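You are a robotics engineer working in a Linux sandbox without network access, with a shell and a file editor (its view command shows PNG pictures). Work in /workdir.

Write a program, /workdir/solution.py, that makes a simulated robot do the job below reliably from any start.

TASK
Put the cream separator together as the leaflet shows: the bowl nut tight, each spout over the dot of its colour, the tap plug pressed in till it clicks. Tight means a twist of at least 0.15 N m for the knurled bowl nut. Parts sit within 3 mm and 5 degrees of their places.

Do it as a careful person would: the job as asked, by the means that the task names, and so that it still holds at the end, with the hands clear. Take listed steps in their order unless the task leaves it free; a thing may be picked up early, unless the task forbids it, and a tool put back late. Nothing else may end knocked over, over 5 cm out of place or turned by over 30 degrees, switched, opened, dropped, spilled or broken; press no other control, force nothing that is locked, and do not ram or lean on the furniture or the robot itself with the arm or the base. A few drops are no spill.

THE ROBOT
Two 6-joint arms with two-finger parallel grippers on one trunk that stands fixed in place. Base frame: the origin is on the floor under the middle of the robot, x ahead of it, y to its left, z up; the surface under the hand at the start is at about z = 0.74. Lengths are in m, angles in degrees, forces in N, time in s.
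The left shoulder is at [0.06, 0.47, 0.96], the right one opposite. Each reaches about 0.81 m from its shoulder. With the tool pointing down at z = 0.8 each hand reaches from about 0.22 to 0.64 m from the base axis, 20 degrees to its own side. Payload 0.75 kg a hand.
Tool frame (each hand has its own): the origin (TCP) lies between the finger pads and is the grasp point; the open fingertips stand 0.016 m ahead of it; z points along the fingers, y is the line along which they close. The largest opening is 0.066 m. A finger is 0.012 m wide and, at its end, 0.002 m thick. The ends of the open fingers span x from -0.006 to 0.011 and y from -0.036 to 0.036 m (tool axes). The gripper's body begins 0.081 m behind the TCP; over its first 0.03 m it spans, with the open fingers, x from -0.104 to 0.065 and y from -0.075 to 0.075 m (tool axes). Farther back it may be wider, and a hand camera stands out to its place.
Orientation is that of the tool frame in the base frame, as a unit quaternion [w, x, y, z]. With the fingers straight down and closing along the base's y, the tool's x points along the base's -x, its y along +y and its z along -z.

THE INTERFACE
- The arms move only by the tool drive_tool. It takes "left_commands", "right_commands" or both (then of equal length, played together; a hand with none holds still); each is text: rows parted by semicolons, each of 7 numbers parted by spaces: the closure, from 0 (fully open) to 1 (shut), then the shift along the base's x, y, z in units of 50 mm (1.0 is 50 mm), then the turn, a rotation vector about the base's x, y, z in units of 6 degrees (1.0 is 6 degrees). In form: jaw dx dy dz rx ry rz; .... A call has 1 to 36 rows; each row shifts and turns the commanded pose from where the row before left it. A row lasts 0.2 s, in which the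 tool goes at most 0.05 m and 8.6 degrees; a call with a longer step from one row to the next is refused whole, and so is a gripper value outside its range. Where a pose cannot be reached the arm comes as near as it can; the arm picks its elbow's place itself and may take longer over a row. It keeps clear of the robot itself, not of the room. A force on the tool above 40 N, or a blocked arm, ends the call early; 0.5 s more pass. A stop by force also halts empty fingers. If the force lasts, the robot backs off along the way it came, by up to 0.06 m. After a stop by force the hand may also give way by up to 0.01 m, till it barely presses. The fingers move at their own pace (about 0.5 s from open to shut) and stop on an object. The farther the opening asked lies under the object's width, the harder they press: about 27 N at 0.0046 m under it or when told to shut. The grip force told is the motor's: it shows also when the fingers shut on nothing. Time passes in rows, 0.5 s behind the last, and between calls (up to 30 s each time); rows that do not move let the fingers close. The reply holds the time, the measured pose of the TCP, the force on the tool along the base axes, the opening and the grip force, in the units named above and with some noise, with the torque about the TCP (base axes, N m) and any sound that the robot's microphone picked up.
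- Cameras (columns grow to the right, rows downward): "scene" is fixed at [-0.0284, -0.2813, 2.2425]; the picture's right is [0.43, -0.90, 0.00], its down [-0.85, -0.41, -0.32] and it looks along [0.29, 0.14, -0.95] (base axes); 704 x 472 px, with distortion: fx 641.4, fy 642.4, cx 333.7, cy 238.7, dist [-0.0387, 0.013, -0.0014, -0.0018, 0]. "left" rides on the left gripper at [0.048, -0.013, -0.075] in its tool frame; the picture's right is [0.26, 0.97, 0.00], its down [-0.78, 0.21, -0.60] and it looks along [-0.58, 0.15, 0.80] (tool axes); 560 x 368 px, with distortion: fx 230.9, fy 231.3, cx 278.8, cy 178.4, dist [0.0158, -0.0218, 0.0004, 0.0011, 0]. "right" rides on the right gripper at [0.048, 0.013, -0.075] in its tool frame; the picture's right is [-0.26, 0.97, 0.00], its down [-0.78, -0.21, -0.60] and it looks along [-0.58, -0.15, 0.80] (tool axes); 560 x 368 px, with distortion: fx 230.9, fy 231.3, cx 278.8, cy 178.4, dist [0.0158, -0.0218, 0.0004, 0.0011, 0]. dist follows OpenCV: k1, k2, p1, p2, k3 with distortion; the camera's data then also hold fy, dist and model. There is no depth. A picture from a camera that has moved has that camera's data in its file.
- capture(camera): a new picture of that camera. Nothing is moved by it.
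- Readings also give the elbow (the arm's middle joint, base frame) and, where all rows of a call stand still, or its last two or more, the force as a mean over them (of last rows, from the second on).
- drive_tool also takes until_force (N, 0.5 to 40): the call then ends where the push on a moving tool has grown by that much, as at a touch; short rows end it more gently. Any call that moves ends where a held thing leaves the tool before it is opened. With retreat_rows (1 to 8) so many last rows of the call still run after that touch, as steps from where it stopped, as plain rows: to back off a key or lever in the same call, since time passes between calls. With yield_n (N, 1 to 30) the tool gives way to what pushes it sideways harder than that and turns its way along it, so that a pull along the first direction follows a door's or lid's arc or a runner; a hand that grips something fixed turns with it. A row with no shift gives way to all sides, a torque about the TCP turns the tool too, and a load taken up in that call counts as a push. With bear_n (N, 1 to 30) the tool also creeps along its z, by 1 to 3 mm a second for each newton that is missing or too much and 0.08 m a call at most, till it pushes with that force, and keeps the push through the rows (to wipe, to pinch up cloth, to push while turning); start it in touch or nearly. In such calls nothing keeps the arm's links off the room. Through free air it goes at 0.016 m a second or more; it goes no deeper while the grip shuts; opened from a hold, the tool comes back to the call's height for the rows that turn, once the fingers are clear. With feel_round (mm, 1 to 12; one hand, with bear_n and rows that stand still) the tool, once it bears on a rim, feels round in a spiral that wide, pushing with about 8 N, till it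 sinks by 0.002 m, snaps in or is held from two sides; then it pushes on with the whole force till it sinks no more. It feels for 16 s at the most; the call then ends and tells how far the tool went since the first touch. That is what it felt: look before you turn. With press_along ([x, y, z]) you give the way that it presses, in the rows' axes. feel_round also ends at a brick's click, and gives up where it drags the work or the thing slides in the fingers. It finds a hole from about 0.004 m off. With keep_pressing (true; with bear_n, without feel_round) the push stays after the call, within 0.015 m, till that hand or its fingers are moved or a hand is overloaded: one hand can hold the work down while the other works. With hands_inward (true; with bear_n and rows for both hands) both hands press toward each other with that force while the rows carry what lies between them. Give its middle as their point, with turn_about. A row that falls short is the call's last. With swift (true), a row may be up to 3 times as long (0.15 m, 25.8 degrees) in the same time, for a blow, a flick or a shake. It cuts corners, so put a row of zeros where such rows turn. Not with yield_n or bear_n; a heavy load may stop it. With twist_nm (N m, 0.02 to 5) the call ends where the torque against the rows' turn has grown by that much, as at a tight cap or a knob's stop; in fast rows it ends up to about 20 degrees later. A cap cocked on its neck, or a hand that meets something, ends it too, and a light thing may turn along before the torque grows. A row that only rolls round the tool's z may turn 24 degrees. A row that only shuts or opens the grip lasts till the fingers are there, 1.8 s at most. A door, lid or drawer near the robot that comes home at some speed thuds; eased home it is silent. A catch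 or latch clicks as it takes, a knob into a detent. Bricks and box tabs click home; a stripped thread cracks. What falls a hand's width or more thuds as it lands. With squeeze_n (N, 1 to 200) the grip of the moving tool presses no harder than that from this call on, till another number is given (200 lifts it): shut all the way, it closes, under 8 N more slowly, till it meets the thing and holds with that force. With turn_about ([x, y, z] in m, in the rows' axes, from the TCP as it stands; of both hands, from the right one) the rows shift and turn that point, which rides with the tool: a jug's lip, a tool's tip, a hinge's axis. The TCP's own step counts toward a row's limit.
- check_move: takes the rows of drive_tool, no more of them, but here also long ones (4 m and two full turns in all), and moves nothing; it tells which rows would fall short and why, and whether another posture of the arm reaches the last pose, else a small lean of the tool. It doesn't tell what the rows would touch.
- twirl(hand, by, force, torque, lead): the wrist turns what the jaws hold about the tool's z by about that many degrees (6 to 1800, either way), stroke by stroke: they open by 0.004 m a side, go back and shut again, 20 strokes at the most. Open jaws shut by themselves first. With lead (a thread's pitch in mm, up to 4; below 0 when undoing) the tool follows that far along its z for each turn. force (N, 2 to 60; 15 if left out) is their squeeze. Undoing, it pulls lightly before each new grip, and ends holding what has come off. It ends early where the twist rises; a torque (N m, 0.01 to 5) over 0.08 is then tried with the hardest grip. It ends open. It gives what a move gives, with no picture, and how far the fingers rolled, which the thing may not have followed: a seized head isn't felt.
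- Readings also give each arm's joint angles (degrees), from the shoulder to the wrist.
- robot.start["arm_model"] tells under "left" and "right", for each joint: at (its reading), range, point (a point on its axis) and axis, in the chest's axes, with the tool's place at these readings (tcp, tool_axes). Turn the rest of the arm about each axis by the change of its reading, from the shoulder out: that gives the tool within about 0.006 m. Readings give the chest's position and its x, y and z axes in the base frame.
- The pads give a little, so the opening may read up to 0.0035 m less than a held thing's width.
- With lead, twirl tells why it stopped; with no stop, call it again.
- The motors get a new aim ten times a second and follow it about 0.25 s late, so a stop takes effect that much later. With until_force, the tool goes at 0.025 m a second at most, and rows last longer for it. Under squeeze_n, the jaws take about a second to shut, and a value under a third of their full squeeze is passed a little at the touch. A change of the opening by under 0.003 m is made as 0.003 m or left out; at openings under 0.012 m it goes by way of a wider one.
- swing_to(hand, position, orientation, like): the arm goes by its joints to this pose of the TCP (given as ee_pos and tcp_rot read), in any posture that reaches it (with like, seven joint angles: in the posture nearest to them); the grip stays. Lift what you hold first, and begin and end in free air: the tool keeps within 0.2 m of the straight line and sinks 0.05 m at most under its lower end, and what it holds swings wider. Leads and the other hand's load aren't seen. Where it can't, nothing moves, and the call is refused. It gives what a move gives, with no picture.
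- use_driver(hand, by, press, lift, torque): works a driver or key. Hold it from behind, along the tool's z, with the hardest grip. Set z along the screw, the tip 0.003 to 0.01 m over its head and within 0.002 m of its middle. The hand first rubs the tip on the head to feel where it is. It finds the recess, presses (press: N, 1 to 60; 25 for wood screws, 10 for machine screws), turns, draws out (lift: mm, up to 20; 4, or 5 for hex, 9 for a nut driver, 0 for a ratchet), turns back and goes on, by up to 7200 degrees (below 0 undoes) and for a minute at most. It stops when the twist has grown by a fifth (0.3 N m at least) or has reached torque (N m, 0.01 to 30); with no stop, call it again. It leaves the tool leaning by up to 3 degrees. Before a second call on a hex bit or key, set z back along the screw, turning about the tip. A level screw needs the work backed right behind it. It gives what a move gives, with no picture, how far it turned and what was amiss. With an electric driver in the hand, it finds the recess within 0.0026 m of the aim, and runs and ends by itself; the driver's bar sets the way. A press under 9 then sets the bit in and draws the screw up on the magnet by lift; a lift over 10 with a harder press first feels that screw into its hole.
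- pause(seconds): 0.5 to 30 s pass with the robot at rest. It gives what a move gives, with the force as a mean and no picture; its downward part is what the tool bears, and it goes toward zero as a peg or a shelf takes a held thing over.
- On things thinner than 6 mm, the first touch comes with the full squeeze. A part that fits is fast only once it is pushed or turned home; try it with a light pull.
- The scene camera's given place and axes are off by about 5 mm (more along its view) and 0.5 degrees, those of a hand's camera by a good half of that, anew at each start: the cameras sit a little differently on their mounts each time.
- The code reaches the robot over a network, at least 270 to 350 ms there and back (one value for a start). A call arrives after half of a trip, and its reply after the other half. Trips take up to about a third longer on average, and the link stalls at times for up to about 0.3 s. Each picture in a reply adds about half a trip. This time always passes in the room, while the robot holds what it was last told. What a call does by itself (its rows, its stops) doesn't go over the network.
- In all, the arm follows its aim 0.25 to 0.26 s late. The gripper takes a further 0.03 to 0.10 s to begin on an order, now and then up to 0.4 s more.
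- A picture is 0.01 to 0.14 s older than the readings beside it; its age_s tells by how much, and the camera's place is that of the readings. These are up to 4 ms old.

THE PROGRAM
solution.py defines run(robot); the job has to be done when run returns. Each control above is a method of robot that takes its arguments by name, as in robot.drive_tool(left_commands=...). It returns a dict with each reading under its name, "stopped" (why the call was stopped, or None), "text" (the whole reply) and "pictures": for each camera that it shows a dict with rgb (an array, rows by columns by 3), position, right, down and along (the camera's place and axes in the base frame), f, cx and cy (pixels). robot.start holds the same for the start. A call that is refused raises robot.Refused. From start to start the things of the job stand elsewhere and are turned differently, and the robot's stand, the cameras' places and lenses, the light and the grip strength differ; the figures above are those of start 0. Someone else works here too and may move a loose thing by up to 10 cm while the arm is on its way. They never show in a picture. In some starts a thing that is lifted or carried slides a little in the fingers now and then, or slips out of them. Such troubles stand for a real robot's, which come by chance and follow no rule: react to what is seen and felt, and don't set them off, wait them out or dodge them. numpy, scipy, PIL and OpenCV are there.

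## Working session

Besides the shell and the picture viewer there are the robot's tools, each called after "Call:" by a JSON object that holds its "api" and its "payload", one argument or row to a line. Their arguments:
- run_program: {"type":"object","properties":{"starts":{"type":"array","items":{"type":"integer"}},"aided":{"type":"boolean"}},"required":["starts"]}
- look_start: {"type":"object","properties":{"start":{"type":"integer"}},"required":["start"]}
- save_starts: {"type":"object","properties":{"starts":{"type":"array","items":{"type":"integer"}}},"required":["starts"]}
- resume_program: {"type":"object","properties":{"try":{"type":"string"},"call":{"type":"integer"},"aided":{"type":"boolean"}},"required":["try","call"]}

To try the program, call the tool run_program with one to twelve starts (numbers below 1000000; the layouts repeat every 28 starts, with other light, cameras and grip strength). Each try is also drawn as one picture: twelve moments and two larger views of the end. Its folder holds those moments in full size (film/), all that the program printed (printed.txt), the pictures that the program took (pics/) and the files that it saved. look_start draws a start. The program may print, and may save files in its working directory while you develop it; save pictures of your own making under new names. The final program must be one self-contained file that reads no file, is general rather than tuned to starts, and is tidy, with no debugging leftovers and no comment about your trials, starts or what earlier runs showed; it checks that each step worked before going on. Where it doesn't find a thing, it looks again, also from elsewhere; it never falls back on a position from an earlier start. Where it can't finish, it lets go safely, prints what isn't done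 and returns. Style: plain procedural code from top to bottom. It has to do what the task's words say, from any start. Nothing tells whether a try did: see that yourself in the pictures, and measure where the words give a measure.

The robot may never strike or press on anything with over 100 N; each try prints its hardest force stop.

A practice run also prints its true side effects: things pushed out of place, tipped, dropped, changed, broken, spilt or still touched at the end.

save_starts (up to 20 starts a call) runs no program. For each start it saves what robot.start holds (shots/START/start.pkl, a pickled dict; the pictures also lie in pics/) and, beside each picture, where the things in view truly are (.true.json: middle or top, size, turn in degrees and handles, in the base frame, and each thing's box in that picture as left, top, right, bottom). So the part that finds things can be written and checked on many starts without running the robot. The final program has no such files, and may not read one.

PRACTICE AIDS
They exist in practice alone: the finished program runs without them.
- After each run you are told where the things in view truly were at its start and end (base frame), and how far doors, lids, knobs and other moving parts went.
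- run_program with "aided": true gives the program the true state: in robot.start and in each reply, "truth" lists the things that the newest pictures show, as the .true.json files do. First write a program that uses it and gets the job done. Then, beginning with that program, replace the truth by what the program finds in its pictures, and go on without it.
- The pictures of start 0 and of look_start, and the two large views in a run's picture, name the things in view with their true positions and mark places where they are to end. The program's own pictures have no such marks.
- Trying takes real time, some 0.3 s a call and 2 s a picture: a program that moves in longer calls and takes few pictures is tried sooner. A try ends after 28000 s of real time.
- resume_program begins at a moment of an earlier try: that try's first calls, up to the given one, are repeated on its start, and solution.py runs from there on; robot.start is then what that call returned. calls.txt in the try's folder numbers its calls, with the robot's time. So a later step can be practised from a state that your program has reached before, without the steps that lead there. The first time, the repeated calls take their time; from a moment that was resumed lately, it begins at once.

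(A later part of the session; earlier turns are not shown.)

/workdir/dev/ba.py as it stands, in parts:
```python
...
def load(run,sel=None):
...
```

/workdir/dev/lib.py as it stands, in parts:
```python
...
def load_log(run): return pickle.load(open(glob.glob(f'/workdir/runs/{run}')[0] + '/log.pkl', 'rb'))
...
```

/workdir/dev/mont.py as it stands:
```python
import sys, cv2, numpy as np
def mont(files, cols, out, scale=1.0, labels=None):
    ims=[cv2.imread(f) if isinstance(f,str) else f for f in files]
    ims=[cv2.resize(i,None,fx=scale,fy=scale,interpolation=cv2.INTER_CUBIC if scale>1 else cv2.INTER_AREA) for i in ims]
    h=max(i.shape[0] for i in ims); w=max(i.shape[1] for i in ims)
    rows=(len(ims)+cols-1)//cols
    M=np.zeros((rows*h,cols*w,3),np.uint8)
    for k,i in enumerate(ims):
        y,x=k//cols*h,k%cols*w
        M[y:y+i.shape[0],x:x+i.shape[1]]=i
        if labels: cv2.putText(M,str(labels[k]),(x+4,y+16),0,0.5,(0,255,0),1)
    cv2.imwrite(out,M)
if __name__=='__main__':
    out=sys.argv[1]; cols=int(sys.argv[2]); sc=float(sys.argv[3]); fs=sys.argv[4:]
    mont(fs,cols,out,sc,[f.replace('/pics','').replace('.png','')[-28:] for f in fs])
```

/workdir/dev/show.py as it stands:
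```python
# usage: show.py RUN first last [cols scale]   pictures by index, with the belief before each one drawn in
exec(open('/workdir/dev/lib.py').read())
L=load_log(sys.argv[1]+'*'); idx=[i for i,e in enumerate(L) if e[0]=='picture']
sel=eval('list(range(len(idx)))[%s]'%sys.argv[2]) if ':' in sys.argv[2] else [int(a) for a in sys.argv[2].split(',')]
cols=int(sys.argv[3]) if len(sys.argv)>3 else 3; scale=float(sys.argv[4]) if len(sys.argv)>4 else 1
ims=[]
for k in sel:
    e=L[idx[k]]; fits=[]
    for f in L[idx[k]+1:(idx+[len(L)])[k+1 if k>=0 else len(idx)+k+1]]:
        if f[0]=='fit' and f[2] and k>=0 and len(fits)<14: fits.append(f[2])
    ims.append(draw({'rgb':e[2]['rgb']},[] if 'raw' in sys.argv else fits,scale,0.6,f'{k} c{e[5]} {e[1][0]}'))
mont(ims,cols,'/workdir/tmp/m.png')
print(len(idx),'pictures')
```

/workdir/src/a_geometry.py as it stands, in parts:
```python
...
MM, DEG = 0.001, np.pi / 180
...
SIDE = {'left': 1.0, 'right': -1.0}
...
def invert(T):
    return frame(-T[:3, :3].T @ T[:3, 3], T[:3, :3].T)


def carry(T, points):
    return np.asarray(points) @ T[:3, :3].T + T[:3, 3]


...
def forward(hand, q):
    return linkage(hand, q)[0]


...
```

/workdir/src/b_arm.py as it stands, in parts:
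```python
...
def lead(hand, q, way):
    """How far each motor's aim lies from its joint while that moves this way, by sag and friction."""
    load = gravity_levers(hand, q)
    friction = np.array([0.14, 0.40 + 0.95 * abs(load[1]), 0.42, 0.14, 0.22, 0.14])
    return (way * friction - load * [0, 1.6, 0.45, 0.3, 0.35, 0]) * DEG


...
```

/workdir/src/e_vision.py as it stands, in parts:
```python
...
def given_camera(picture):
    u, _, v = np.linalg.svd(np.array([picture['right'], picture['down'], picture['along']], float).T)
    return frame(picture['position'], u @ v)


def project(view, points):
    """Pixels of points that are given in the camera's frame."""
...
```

```bash
cd /workdir && ls -l --time-style=full-iso runs/012_start2/pics/*.png | awk '{print $7, $9}' | sed 's/\.[0-9]* runs.*pics\// /' | awk 'NR%3==1' | tr '\n' ';'; echo; ls -l --time-style=full-iso runs/010_start2/pics/*.png | awk '{print $7, $9}' | sed 's/\.[0-9]* runs.*pics\// /' | awk 'NR%5==1' | tr '\n' ';'; echo; ls -l --time-style=full-iso runs/008_start*/calls.txt runs/006_start*/calls.txt runs/008_start*/solution.py; uptime; nproc; cat runs/012_start2/printed.txt | head
```

```text
00:00:00 360_left.png;00:00:00 374_left.png;00:00:00 389_left.png;00:00:00 409_left.png;00:00:00 461_left.png;00:00:00 494_left.png;00:00:00 521_left.png;00:00:00 552_left.png;00:00:00 580_left.png;00:00:00 597_right.png;
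00:00:00 069_left.png;00:00:00 097_left.png;00:00:00 134_right.png;00:00:00 169_left.png;00:00:00 202_left.png;00:00:00 232_left.png;00:00:00 267_right.png;00:00:00 294_left.png;00:00:00 324_right.png;00:00:00 357_left.png;
-rw-r--r-- 1 agent agent  3627 1970-01-01 00:00:00.000000000 +0000 runs/006_start1/calls.txt
-rw-r--r-- 1 agent agent  3648 1970-01-01 00:00:00.000000000 +0000 runs/006_start2/calls.txt
-rw-r--r-- 1 agent agent  3649 1970-01-01 00:00:00.000000000 +0000 runs/006_start3/calls.txt
-rw-r--r-- 1 agent agent   493 1970-01-01 00:00:00.000000000 +0000 runs/008_start18/calls.txt
-rw-r--r-- 1 agent agent 42100 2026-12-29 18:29:10.349625013 +0000 runs/008_start18/solution.py
-rw-r--r-- 1 agent agent   492 1970-01-01 00:00:00.000000000 +0000 runs/008_start2/calls.txt
-rw-r--r-- 1 agent agent 42100 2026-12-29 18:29:11.044210919 +0000 runs/008_start2/solution.py
-rw-r--r-- 1 agent agent   491 1970-01-01 00:00:00.000000000 +0000 runs/008_start7/calls.txt
-rw-r--r-- 1 agent agent 42100 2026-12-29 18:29:11.139138227 +0000 runs/008_start7/solution.py
 21:11:06 up  3:33,  0 users,  load average: 0.00, 0.00, 0.00
2
```

```bash
cd /workdir && python dev/show.py 012 4,5,6,7,-3,-2,-1 3 1 raw
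```

```text
29 pictures
```

View /workdir/tmp/m.png

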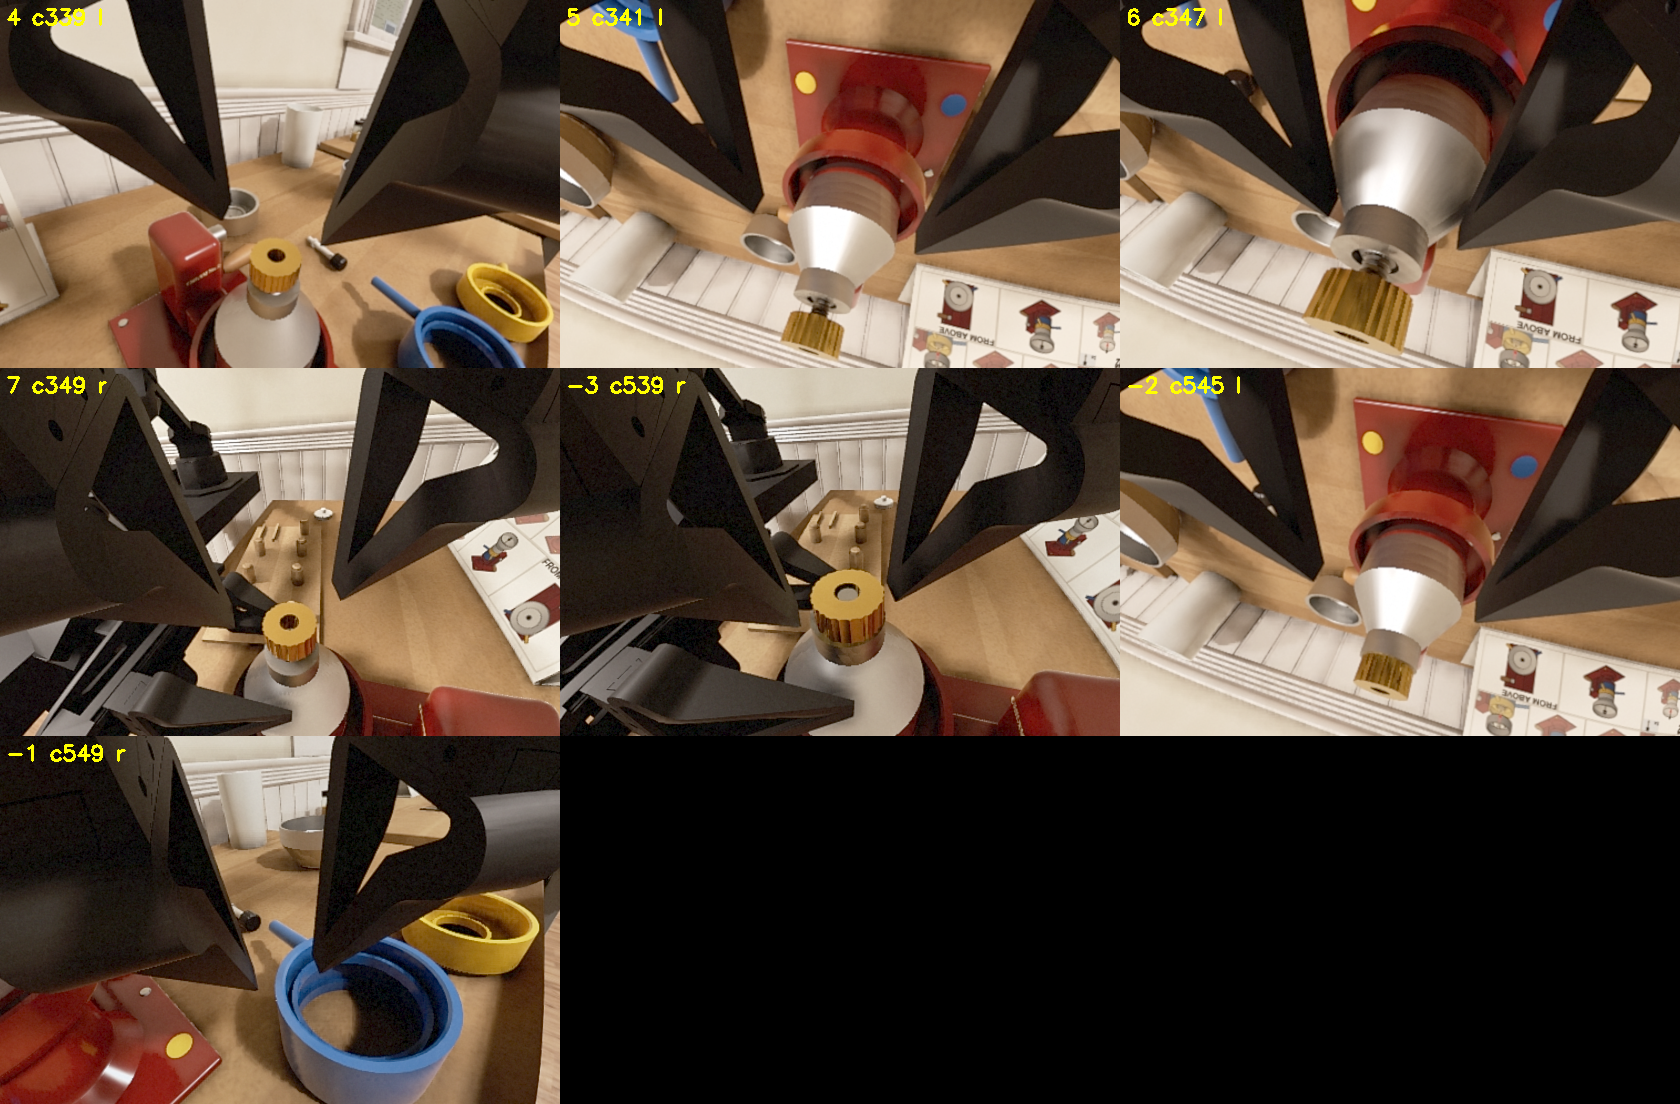

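```bash
cd /workdir
cat > tmp/v4.py <<'E'
exec(open('dev/lib.py').read())
L=pickle.load(open('runs/005_start0/log.pkl','rb'))
pic=lambda e:(e[2]['pictures'][e[1]] if 'pictures' in e[2] else e[2])
def px(p,X): return project({'dist':p['dist'],'focal':np.array([p['f'],p['fy']]),'centre':np.array([p['cx'],p['cy']])},carry(invert(given_camera(p)),np.array(X)))
ims=[]
for X in ([.311,-.27,.77],[.258,-.415,.76]):
    c=[]
    for e in L:
        p=pic(e)
        if e[1]=='scene': continue
        X=np.array(X); u=px(p,X); d=np.linalg.norm(X-p['position'])
        if 60<u[0]<500 and 40<u[1]<230 and carry(invert(given_camera(p)),X)[2]>0: c.append((d,u,p))
    c.sort(key=lambda t:t[0])
    for d,u,p in c[:3]:
        im=cv2.getRectSubPix((255*(p['rgb'][...,::-1]/255.)**0.45).astype(np.uint8),(186,166),tuple(u.tolist()))
        ims.append(cv2.rotate(cv2.resize(im,None,fx=3,fy=3,interpolation=cv2.INTER_CUBIC),cv2.ROTATE_180))
L=load_log('012*'); p=[e for e in L if e[0]=='picture'][-1][2]
im=cv2.rotate((255*(p['rgb'][...,::-1]/255.)**0.5).astype(np.uint8),cv2.ROTATE_180)
ims[2]=cv2.resize(im[160:368,250:483],(558,498),interpolation=cv2.INTER_CUBIC)
mont(ims,3,'tmp/m.png',1)
E
python tmp/v4.py
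```

```text
(no output)
```

View /workdir/tmp/m.png

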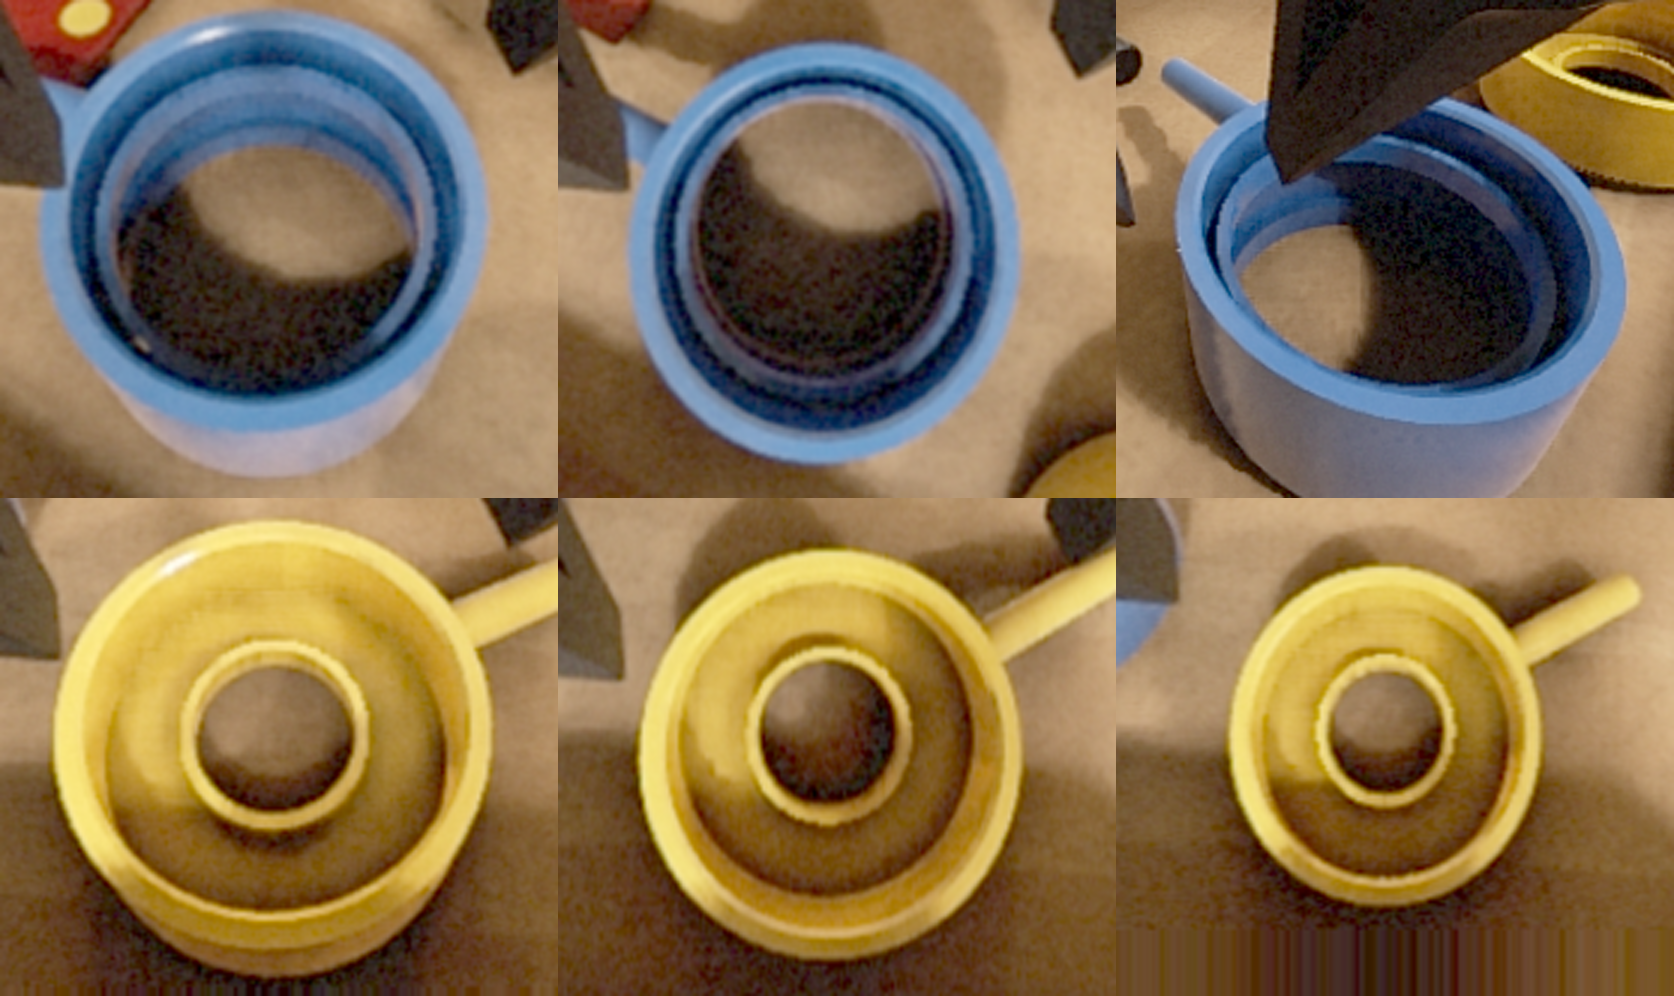

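```bash
cd /workdir && cat > tmp/v5.py <<'E'
exec(open('dev/lib.py').read())
L=load_log('010*'); R=[e for e in L if e[0]=='reply']
# consecutive replies: aim change and joint change, left/right whichever moved
n=0
for a,b in zip(R,R[1:]):
    for h in SIDE:
        (q0,a0,w0),(q1,a1,w1)=a[2][h],b[2][h]
        if np.abs(a1-a0).max()>1e-4 and np.abs(q1-q0).max()<1.0*DEG and np.abs(a1-a0).max()<3*DEG and abs(a[1][h+'_gripper_width']-b[1][h+'_gripper_width'])<0.002:
            tgt=a1-lead(h,q1,w1)
            n+=1
            if 14<n<50: print(f"{b[1]['time']:.1f} {h[0]} way",''.join('+-0'[0 if x>0 else 1 if x<0 else 2] for x in w1),'dq',((q1-q0)/DEG).round(2),'err',((q1-tgt)/DEG).round(2),'tcp',((forward(h,q1)-forward(h,tgt))[:3,3]/MM).round(1))
E
python tmp/v5.py; cat dev/sysid3.py
```

```text
198.5 r way -+-++- dq [-0.02  0.25 -0.96  0.1   0.31 -0.1 ] err [-0.03 -0.21 -0.13  0.04 -0.03 -0.11] tcp [0.5 0.4 2.8]
202.8 r way -++--+ dq [-0.01  0.18  0.02 -0.   -0.17  0.1 ] err [-0.07  0.05  0.02  0.01 -0.18 -0.05] tcp [ 0.8 -0.1 -0.5]
204.0 r way +++-++ dq [ 0.27  0.02  0.15 -0.48  0.04  0.3 ] err [ 0.22  0.03  0.17 -0.48 -0.17  0.29] tcp [-0.5  0.6 -0.7]
205.3 r way -+-++- dq [-0.42  0.15 -0.47  0.5   0.75 -0.2 ] err [-0.19  0.17 -0.34  0.06  0.59  0.05] tcp [ 0.9 -2.  -0.2]
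210.8 r way +++--+ dq [ 0.02  0.97  0.33 -0.32 -0.85  0.5 ] err [ 0.04  0.32 -0.36 -0.2   0.54  0.11] tcp [ 0.  -0.8 -1.3]
216.7 r way 000000 dq [-0.02  0.03  0.04 -0.07 -0.08  0.  ] err [-0.02  0.03  0.04 -0.07 -0.08  0.  ] tcp [ 0.3 -0.2 -0.4]
222.7 r way +--++- dq [ 0.02 -0.04 -0.11  0.    0.01  0.  ] err [ 0.04 -0.   -0.2  -0.04  0.09  0.03] tcp [0.2 0.7 1.2]
235.9 r way -++++- dq [-0.06  0.07  0.25  0.03  0.06 -0.1 ] err [-0.09  0.03  0.25  0.08  0.1  -0.15] tcp [-1.3 -0.3 -1.6]
240.0 l way +-++-+ dq [-0.02 -0.08  0.08  0.1  -0.03  0.3 ] err [-0.12  0.04  0.08  0.11  0.27 -0.2 ] tcp [-0.6  1.  -0.1]
241.3 l way +----+ dq [ 0.14 -0.18 -0.21 -0.28 -0.51  0.7 ] err [ 0.02 -0.17 -0.14 -0.12 -0.24  0.5 ] tcp [ 0.6 -2.1  1. ]
242.7 l way +++++- dq [ 0.03  0.14  0.06  0.02  0.21 -0.4 ] err [ 0.03 -0.   -0.07 -0.1  -0.02  0.1 ] tcp [ 0.2 -0.5  0.1]
260.2 l way --++-- dq [-0.14 -0.02 -0.57  0.19  0.44  0.  ] err [-0.04  0.33 -0.69  0.1   0.43  0.17] tcp [ 0.3 -0.6  0.3]
266.1 l way ++-+++ dq [ 0.01  0.01  0.06  0.2  -0.05  0.  ] err [ 0.01 -0.1   0.77  0.2  -0.49 -0.33] tcp [-0.1  1.3 -3.3]
268.6 l way ++++-- dq [ 0.01  0.09  0.91  0.6  -0.89 -0.6 ] err [ 0.03 -0.04  0.68  0.4  -0.67 -0.33] tcp [ 0.9  1.  -3. ]
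270.4 l way +++--+ dq [-0.03  0.33  0.1  -0.61 -0.61  0.5 ] err [-0.    0.01 -0.64 -0.34  0.48  0.35] tcp [-0.3 -1.2  3.4]
278.9 l way 000000 dq [ 0.02  0.03 -0.29 -0.12  0.29  0.  ] err [ 0.02  0.03 -0.29 -0.12  0.29  0.  ] tcp [ 0.  -0.2  1.1]
285.1 l way --+++- dq [-0.01 -0.06  0.02 -0.    0.06  0.  ] err [-0.03 -0.02 -0.16 -0.02  0.18  0.03] tcp [-0.2 -0.3  1.1]
313.8 l way +-+-++ dq [ 0.08  0.09  0.32 -0.5   0.52  0.1 ] err [-0.04  0.3  -0.09 -0.26  0.53  0.09] tcp [-1.9  0.4 -3.7]
315.0 l way +-++-+ dq [ 0.04 -0.6   0.71  0.41 -0.68  0.  ] err [ 0.   -0.29  0.63  0.15 -0.21  0.09] tcp [-0.3  1.2 -0.6]
316.4 l way ++--++ dq [ 0.07  0.15 -0.79 -0.11  0.18  0.1 ] err [ 0.07 -0.14 -0.16  0.05 -0.03  0.19] tcp [1.2 0.1 2.8]
317.7 l way -++-++ dq [-0.1   0.18  0.48 -0.3   0.09  0.  ] err [-0.02  0.03  0.31 -0.29  0.09  0.19] tcp [-1.7  0.3 -2.6]
324.6 l way -+--+- dq [-0.    0.08 -0.77 -0.5   0.83  0.  ] err [-0.01 -0.22  0.   -0.22  0.16  0.18] tcp [-0.8 -0.2  2.2]
325.9 l way -+-+-- dq [-0.02  0.12 -0.11  0.2  -0.32 -0.4 ] err [-0.03 -0.1  -0.11 -0.02 -0.17 -0.22] tcp [ 0.3 -1.   2.2]
335.4 l way 000000 dq [-0.01  0.04 -0.09 -0.1   0.09  0.1 ] err [-0.01  0.04 -0.09 -0.1   0.09  0.1 ] tcp [-0.3 -0.3  0. ]
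341.6 l way 0-+0+0 dq [ 0.   -0.08  0.09  0.   -0.01  0.  ] err [-0.05 -0.06  0.13  0.11 -0.    0.  ] tcp [-0.4  0.2 -0.1]
353.2 l way +++--+ dq [ 0.08  0.26  0.04 -0.59 -0.02  0.6 ] err [-0.03  0.26 -0.03 -0.38 -0.    0.1 ] tcp [-1.2  0.  -1.7]
354.7 l way +-++-+ dq [ 0.01 -0.03  0.22  0.6  -0.01 -0.1 ] err [-0.02  0.24  0.22  0.22 -0.01 -0.08] tcp [-1.6  1.3 -1.8]
355.9 l way +----+ dq [-0.14 -0.23 -0.18 -0.31  0.    0.  ] err [-0.15  0.    0.02 -0.1  -0.01 -0.08] tcp [-0.6 -0.8 -0.1]
357.1 l way +--+-+ dq [ 0.02 -0.03 -0.1   0.   -0.01  0.1 ] err [-0.14 -0.03 -0.09 -0.09 -0.02  0.02] tcp [ 0.2 -1.3  0.4]
379.0 l way ++--++ dq [ 0.05 -0.01 -0.47 -0.29  0.23  0.6 ] err [-0.08  0.01 -0.22 -0.03  0.11  0.28] tcp [-0.5 -1.   1.2]
380.2 l way +++--- dq [ 0.18  0.17  0.17 -0.31  0.18 -0.1 ] err [ 0.09  0.19 -0.06 -0.31  0.29  0.18] tcp [-0.4  0.7 -2.2]
381.6 l way --++-- dq [ 0.03 -0.18  0.11 -0.09 -0.3  -0.1 ] err [ 0.12  0.02  0.05 -0.43 -0.01  0.08] tcp [ 0.   0.2 -0.5]
391.6 l way 000000 dq [-0.01 -0.01  0.08  0.2  -0.12 -0.1 ] err [-0.01 -0.01  0.08  0.2  -0.12 -0.1 ] tcp [ 0.4  0.2 -0.3]
398.0 l way +-+0++ dq [ 0.03 -0.04  0.02 -0.02  0.03  0.  ] err [ 0.   -0.1   0.13  0.29 -0.02 -0.01] tcp [0.4 0.8 0.2]
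411.7 l way +-+++- dq [ 0.02 -0.11  0.09  0.11  0.1  -0.1 ] err [-0.02 -0.09 -0.02  0.18  0.18 -0.15] tcp [-0.6  0.6  0.5]
exec(open('dev/base.py').read()); exec(open('dev/kin.py').read())
def jac(h,q):
    p,R=fk(h,q); J=[]
    for j in range(6):
        p2,R2=fk(h,q+np.eye(6)[j]*1e-3); J.append(np.r_[p2-p,Rot.from_matrix(R2@R.T).as_rotvec()]/np.radians(1e-3))
    return np.array(J).T
for s in (1,2,3):
  L=pickle.load(open(f'runs/006_start{s}/log.pkl','rb'))
  for h in ('left','right'):
    E=[e for e in L if e[0] in('dir',) and e[1]==h]; rows=[]
    for e in E:
        q=ik(h,*pose(h,e[3])); tau=jac(h,q).T@np.r_[e[3][h+'_mean force'],e[3][h+'_wrist_torque']]; rows.append(np.r_[q,q-e[2],tau])
    r=np.array(rows); a,b=r[::2],r[1::2]; sg=np.sign(a[:,:6]-b[:,:6]); de=(a[:,6:12]-b[:,6:12])*sg/2; dt=(a[:,12:]-b[:,12:])*sg/2
    print(s,h,'f deg',-de.mean(0).round(2),'sd',de.std(0).round(2),'tau',dt.mean(0).round(2),'K Nm/rad',(dt.mean(0)/np.radians(de.mean(0))).round(0))
    if h=='left' and s<3:
        arm=np.array([(fk(h,q)[0]-shoulder(h)) for q in a[:,:6]]); reach=np.hypot(arm[:,0],arm[:,1]); k=np.argsort(reach)
        print(np.c_[reach,a[:,1],a[:,1]+a[:,2],-de[:,1:3],dt[:,1:3],((a+b)/2)[:,[7,8,10,13,14,16]]][k].round(2))
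```

```bash
cd /workdir && ls && ls src dev && wc -l src/*.py dev/*.py
```

```text
__pycache__
dev
pics
runs
shots
solution.py
src
start0
tmp
dev:
ba.py
ba2.py
base.py
build.sh
dbg.py
e1.py
e2.py
e3.py
errfit.py
fing.py
fing2.py
fing3.py
fitbox.py
kin.py
lay.py
lay2.py
lib.py
mont.py
notes.py
rect.py
rect2.py
show.py
sysid.py
sysid2.py
sysid3.py
t1.py
t2.py
t3.py
t4.py
t5.py
t6.py
t7.py
t8.py
t9.py
trk.py
vis.py
x1.py
x2.py
x3.py
x4.py

src:
a_geometry.py
b_arm.py
c_shapes.py
d_belief.py
e_vision.py
f_find.py
g_room.py
h_plan.py
i_survey.py
j_skills.py
k_nut.py
   130 src/a_geometry.py
    69 src/b_arm.py
    35 src/c_shapes.py
   128 src/d_belief.py
   319 src/e_vision.py
   201 src/f_find.py
   190 src/g_room.py
    69 src/h_plan.py
    21 src/i_survey.py
   112 src/j_skills.py
    36 src/k_nut.py
    84 dev/ba.py
    99 dev/ba2.py
    40 dev/base.py
    28 dev/dbg.py
    15 dev/e1.py
    38 dev/e2.py
    31 dev/e3.py
    25 dev/errfit.py
    22 dev/fing.py
    67 dev/fing2.py
    33 dev/fing3.py
    11 dev/fitbox.py
    20 dev/kin.py
     9 dev/lay.py
    23 dev/lay2.py
    33 dev/lib.py
    15 dev/mont.py
     6 dev/notes.py
    23 dev/rect.py
    12 dev/rect2.py
    13 dev/show.py
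    16 dev/sysid.py
    11 dev/sysid2.py
    17 dev/sysid3.py
     7 dev/t1.py
    13 dev/t2.py
    32 dev/t3.py
    32 dev/t4.py
    19 dev/t5.py
     8 dev/t6.py
     8 dev/t7.py
    36 dev/t8.py
     7 dev/t9.py
    71 dev/trk.py
    40 dev/vis.py
    28 dev/x1.py
    12 dev/x2.py
    18 dev/x3.py
    78 dev/x4.py
  2410 total
```

```bash
cd /workdir && cat src/a_geometry.py src/b_arm.py src/c_shapes.py
```

```text
"""Puts the cream separator together with two soft arms, guided by their hand cameras."""
import cv2
import numpy as np

MM, DEG = 0.001, np.pi / 180
TABLE = 0.74
UP = np.array([0.0, 0.0, 1.0])
STATE = {}
ARMS = {}
THINGS = {}

# ---------------------------------------------------------------- geometry

UPPER_ARM, FOREARM, WRIST, ELBOW_BEND = 0.3059, 0.300, 0.1997, 11.2 * DEG
SIDE = {'left': 1.0, 'right': -1.0}
JOINT_LOW = np.array([-170, -95, 24, -165, 12, -168]) * DEG
JOINT_HIGH = np.array([170, 66, 165, 165, 120, 168]) * DEG


def turn(vector):
    return cv2.Rodrigues(np.asarray(vector, float))[0]


def turn_vector(R):
    skew = np.array([R[2, 1] - R[1, 2], R[0, 2] - R[2, 0], R[1, 0] - R[0, 1]]) / 2
    size = np.linalg.norm(skew)
    return skew * np.arctan2(size, (np.trace(R) - 1) / 2) / max(size, 1e-12)


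def about_y(angle):
    c, s = np.cos(angle), np.sin(angle)
    return np.array([[c, 0, s], [0, 1, 0], [-s, 0, c]])


def about_z(angle):
    c, s = np.cos(angle), np.sin(angle)
    return np.array([[c, -s, 0], [s, c, 0], [0, 0, 1]])


def frame(position=(0, 0, 0), R=None):
    T = np.eye(4)
    T[:3, 3] = position
    if R is not None:
        T[:3, :3] = R
    return T


def invert(T):
    return frame(-T[:3, :3].T @ T[:3, 3], T[:3, :3].T)


def carry(T, points):
    return np.asarray(points) @ T[:3, :3].T + T[:3, 3]


def shifted(T, shift):
    return frame(T[:3, 3] + shift, T[:3, :3])


def nudged(T, step):
    """T shifted by step[:3] and turned about its own origin by step[3:]."""
    return frame(T[:3, 3] + step[:3], turn(step[3:]) @ T[:3, :3])


def difference(A, B):
    """The step that nudges B into A."""
    return np.r_[A[:3, 3] - B[:3, 3], turn_vector(A[:3, :3] @ B[:3, :3].T)]


def cross_matrix(v):
    return np.array([[0, -v[2], v[1]], [v[2], 0, -v[0]], [-v[1], v[0], 0]])


def wrap(angle):
    return (angle + np.pi) % (2 * np.pi) - np.pi


def leaning(azimuth, tilt):
    """Tool axes with the fingers down and leaning toward the azimuth, the camera under them."""
    return about_z(azimuth) @ about_y(np.pi - tilt)


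def shoulder(hand):
    return np.array([0.06, 0.47 * SIDE[hand], 0.96])


def linkage(hand, q):
    """The tool's pose at these joint angles, with each joint's axis and a point on it."""
    waist = about_z(q[0])
    fore = waist @ about_y(q[1] + q[2])
    rolled = fore @ about_z(q[3])
    R = rolled @ about_y(q[4]) @ about_z(q[5])
    root = shoulder(hand)
    elbow = root + UPPER_ARM * (waist @ about_y(q[1] + ELBOW_BEND))[:, 2]
    wrist = elbow + FOREARM * fore[:, 2]
    axes = np.array([UP, waist[:, 1], waist[:, 1], fore[:, 2], rolled[:, 1], R[:, 2]])
    return frame(wrist + WRIST * R[:, 2], R), axes, np.array([root, root, elbow, wrist, wrist, wrist])


def forward(hand, q):
    return linkage(hand, q)[0]


def jacobian(hand, q, point):
    _, axes, pivots = linkage(hand, q)
    return np.hstack([np.cross(axes, point - pivots), axes]).T


def inverse(hand, T):
    """Joint angles for a tool pose, or None where it is out of reach."""
    wrist = T[:3, 3] - WRIST * T[:3, 2] - shoulder(hand)
    cosine = (wrist @ wrist - UPPER_ARM ** 2 - FOREARM ** 2) / (2 * UPPER_ARM * FOREARM)
    if abs(cosine) > 1:
        return None
    waist, bend = np.arctan2(wrist[1], wrist[0]), np.arccos(cosine)
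    lean = np.arctan2(np.hypot(*wrist[:2]), wrist[2]) - np.arctan2(FOREARM * np.sin(bend), UPPER_ARM + FOREARM * cosine)
    M = (about_z(waist) @ about_y(lean + bend)).T @ T[:3, :3]
    return np.array([waist, lean - ELBOW_BEND, bend + ELBOW_BEND, np.arctan2(M[1, 2], M[0, 2]),
                     np.arccos(np.clip(M[2, 2], -1, 1)), np.arctan2(M[2, 1], -M[2, 0])])


def gravity_levers(hand, q):
    """How hard the arm's weight turns each joint, about 1 at full stretch."""
    T, axes, pivots = linkage(hand, q)
    centres = np.array([pivots[2], pivots[3], carry(T, [-0.02, 0, -0.12])])
    weights = np.array([[0, 0, 0], [0.5, 0.5, 0.9], [0, 0.8, 1.6], [0, 0, 12], [0, 0, 12], [0, 0, 12]])
    arms = weights @ centres - weights.sum(1)[:, None] * pivots
    return (np.cross(arms, -UP) * axes).sum(1)


# ---------------------------------------------------------------- moving the arms

OPENING = 0.066
STICK = np.array([0.03, 0.10, 0.05, 0.08, 0.08, 0.15]) * DEG


def take_readings(reply):
    for hand, arm in ARMS.items():
        q = np.delete(reply[hand + '_joint angles'], 2) * DEG
        q[[0, 3, 5]] *= -SIDE[hand]
        tcp = forward(hand, q)[:3, 3]
        J = jacobian(hand, q, tcp)[:3]
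        arm['q'] = q + J.T @ np.linalg.solve(J @ J.T + 0.03 * np.eye(3), reply[hand + '_ee_pos'] - tcp)
        arm['width'] = reply[hand + '_gripper_width']
        arm['squeeze'] = reply[hand + '_grip_force']
    STATE['reply'] = reply
    record('reply', {k: v for k, v in reply.items() if k not in ('pictures', 'truth', 'arm_model')}, {h: (a['q'], a.get('aim'), a.get('way')) for h, a in ARMS.items()})  #dbg
    return reply


def lead(hand, q, way):
    """How far each motor's aim lies from its joint while that moves this way, by sag and friction."""
    load = gravity_levers(hand, q)
    friction = np.array([0.14, 0.40 + 0.95 * abs(load[1]), 0.42, 0.14, 0.22, 0.14])
    return (way * friction - load * [0, 1.6, 0.45, 0.3, 0.35, 0]) * DEG


def send(hand, aims, **options):
    """Plays motor aims, one row each; a step too long for a row is split."""
    arm, rows = ARMS[hand], []
    last = forward(hand, arm['aim'])
    for aim in aims:
        pose = forward(hand, aim)
        step = difference(pose, last)
        count = int(max(np.linalg.norm(step[:3]) / 0.049, np.linalg.norm(step[3:]) / (8.5 * DEG))) + 1
        row = np.r_[arm['jaw'], step[:3] / 0.05 / count, step[3:] / (6 * DEG) / count]
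        rows += [' '.join('%.5f' % value for value in row)] * count
        last, arm['aim'] = pose, aim
    for first in range(0, len(rows), 36):
        reply = take_readings(STATE['robot'].drive_tool(**{hand + '_commands': '; '.join(rows[first:first + 36])}, **options))
        if reply['stopped']:
            break
    return reply


def follow(hand, path, rest=1, free=True, **options):
    """Leads the joints along a path. A move in free air also shows where the aim has drifted to."""
    arm = ARMS[hand]
    held, aim, way, aims = arm['q'], arm['aim'], arm['way'], []
    moved = np.zeros(6, bool)
    for q in path:
        moving = np.abs(q - held) > STICK
        new_way = np.where(moving, np.sign(q - held), way)
        ahead = lead(hand, q, new_way)
        if not aims and new_way[1] != way[1]:
            aims.append(np.where(moving, held + ahead, aim))
        held, aim, way = np.where(moving, q, held), np.where(moving, q + ahead, aim), new_way
        moved |= moving
        aims.append(aim)
    arm['way'] = way
    reply = send(hand, aims + [aim] * rest, **options)
    if reply['stopped']:
        arm['way'] = np.zeros(6)
        arm['aim'] = arm['q'] + lead(hand, arm['q'], arm['way'])
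    elif free:
        arm['aim'] = arm['aim'] + 0.8 * moved * (arm['q'] - held)
    return reply


# ---------------------------------------------------------------- the parts

def body(outline, place=None, edges=True):
    """A solid of revolution: (radius, height) corners in mm, up the outside and down the inside."""
    return {'outline': np.reshape(outline, (-1, 2)) * MM, 'place': frame() if place is None else place, 'edges': edges}


DOTS = {'blue spout': np.array([-43.3, 62.4, 7.2]) * MM, 'yellow spout': np.array([-43.3, -62.4, 7.2]) * MM}
SHAPES = {
    'stand': [body([50, 7, 35.2, 22, 35.2, 56, 52, 67.4, 52, 96.4, 45.7, 96.4, 45.7, 76, 12.1, 76, 12.1, 88.2, 4.9, 88.2, 4.9, 109, 0, 112]),
              body([9.3, 0, 0, 0], frame(DOTS['blue spout'])), body([9.3, 0, 0, 0], frame(DOTS['yellow spout'])),
              body([36, 0, 36, 140, 0, 140], frame([0.1, 0, 0]), edges=False)],
    'base': [body([35.2, 0, 35.2, 4.7, 27.8, 4.7, 27.8, 8.9, 13, 8.9, 13, 30.4, 7.8, 30.4, 7.8, 72.4, 4.8, 75.4, 4.8, 87, 0, 87])],
    'ring': [body([29.7, 0, 35, 0, 35, 5, 29.7, 5, 29.7, 0])],
    'disc': [body([29.6, 0, 29.6, 2, 12.8, 24.3, 8.5, 24.3])],
    'top disc': [body([29.6, 0, 29.6, 2, 11.6, 24.3, 11.6, 34.3, 8.1, 34.3])],
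    'hood': [body([35.3, 0, 35.3, 27.5, 16.2, 54.3, 16.2, 66, 7.8, 66])],
    'nut': [body([14.6, 0, 14.6, 13, 4.4, 13])],
    'blue spout': [body([52.1, 8.7, 52.1, 58, 45.3, 58, 45.3, 43, 42.5, 43, 42.5, 30]),
                   body([6, 54, 6, 116], frame([0, 0, 44 * MM], about_y(96 * DEG)))],
    'yellow spout': [body([52.1, 8.5, 52.1, 42, 45.4, 42, 45.4, 14, 25, 14, 25, 21, 21.5, 21, 21.5, 0]),
                     body([6, 54, 6, 116], frame([0, 0, 27 * MM], about_y(96 * DEG)))],
    'chamber': [body([52.1, 8.2, 52.1, 46, 46.3, 46, 46.3, 10.6, 30.2, 10.6, 30.2, 14.2, 27.7, 14.2, 27.7, 10.6, 3.2, 10.6])],
    'float': [body([25, 0, 25, 10.9, 6.9, 10.9, 6.9, 26, 0, 26])],
    'tank': [body([44, 0, 80, 50, 80, 80, 76.2, 80, 76.2, 50, 47.8, 11.1, 9.9, 11.1, 9.9, 25.6, 4.5, 25.6])],
    'holder': [body([24, 0, 24, 4.6, 12, 4.6, 12, 20, 4.4, 20])],
    'plug': [body([0, 0, 4.2, 0, 4.2, 14, 7.7, 14, 7.7, 18.3, 5.2, 18.3, 5.2, 65.5, 11.3, 65.5, 11.3, 82, 0, 82])],
}

# The outline of a finger as its camera sees it, and two hulls round it: x, distance from the pad, z.
FINGER_EDGE = np.array([[-19.16, 5.12, -35.02], [-1.15, 0.15, 15.09], [8.54, 0.63, 16.58], [16.7, 19.3, -24.86]]) * MM
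FINGER_HULLS = [np.array([[-1.2, 0.1, 15.1], [8.5, 0.6, 16.6], [-30, 8.1, -65], [20.8, 28.6, -45.6], [-30, 33, -65]]) * MM,
                np.array([[16, 23, -36], [23, 32, -39], [35, 5, -59], [32, 18, -78], [-19, 31, -70], [-30, 8.1, -65]]) * MM]
```

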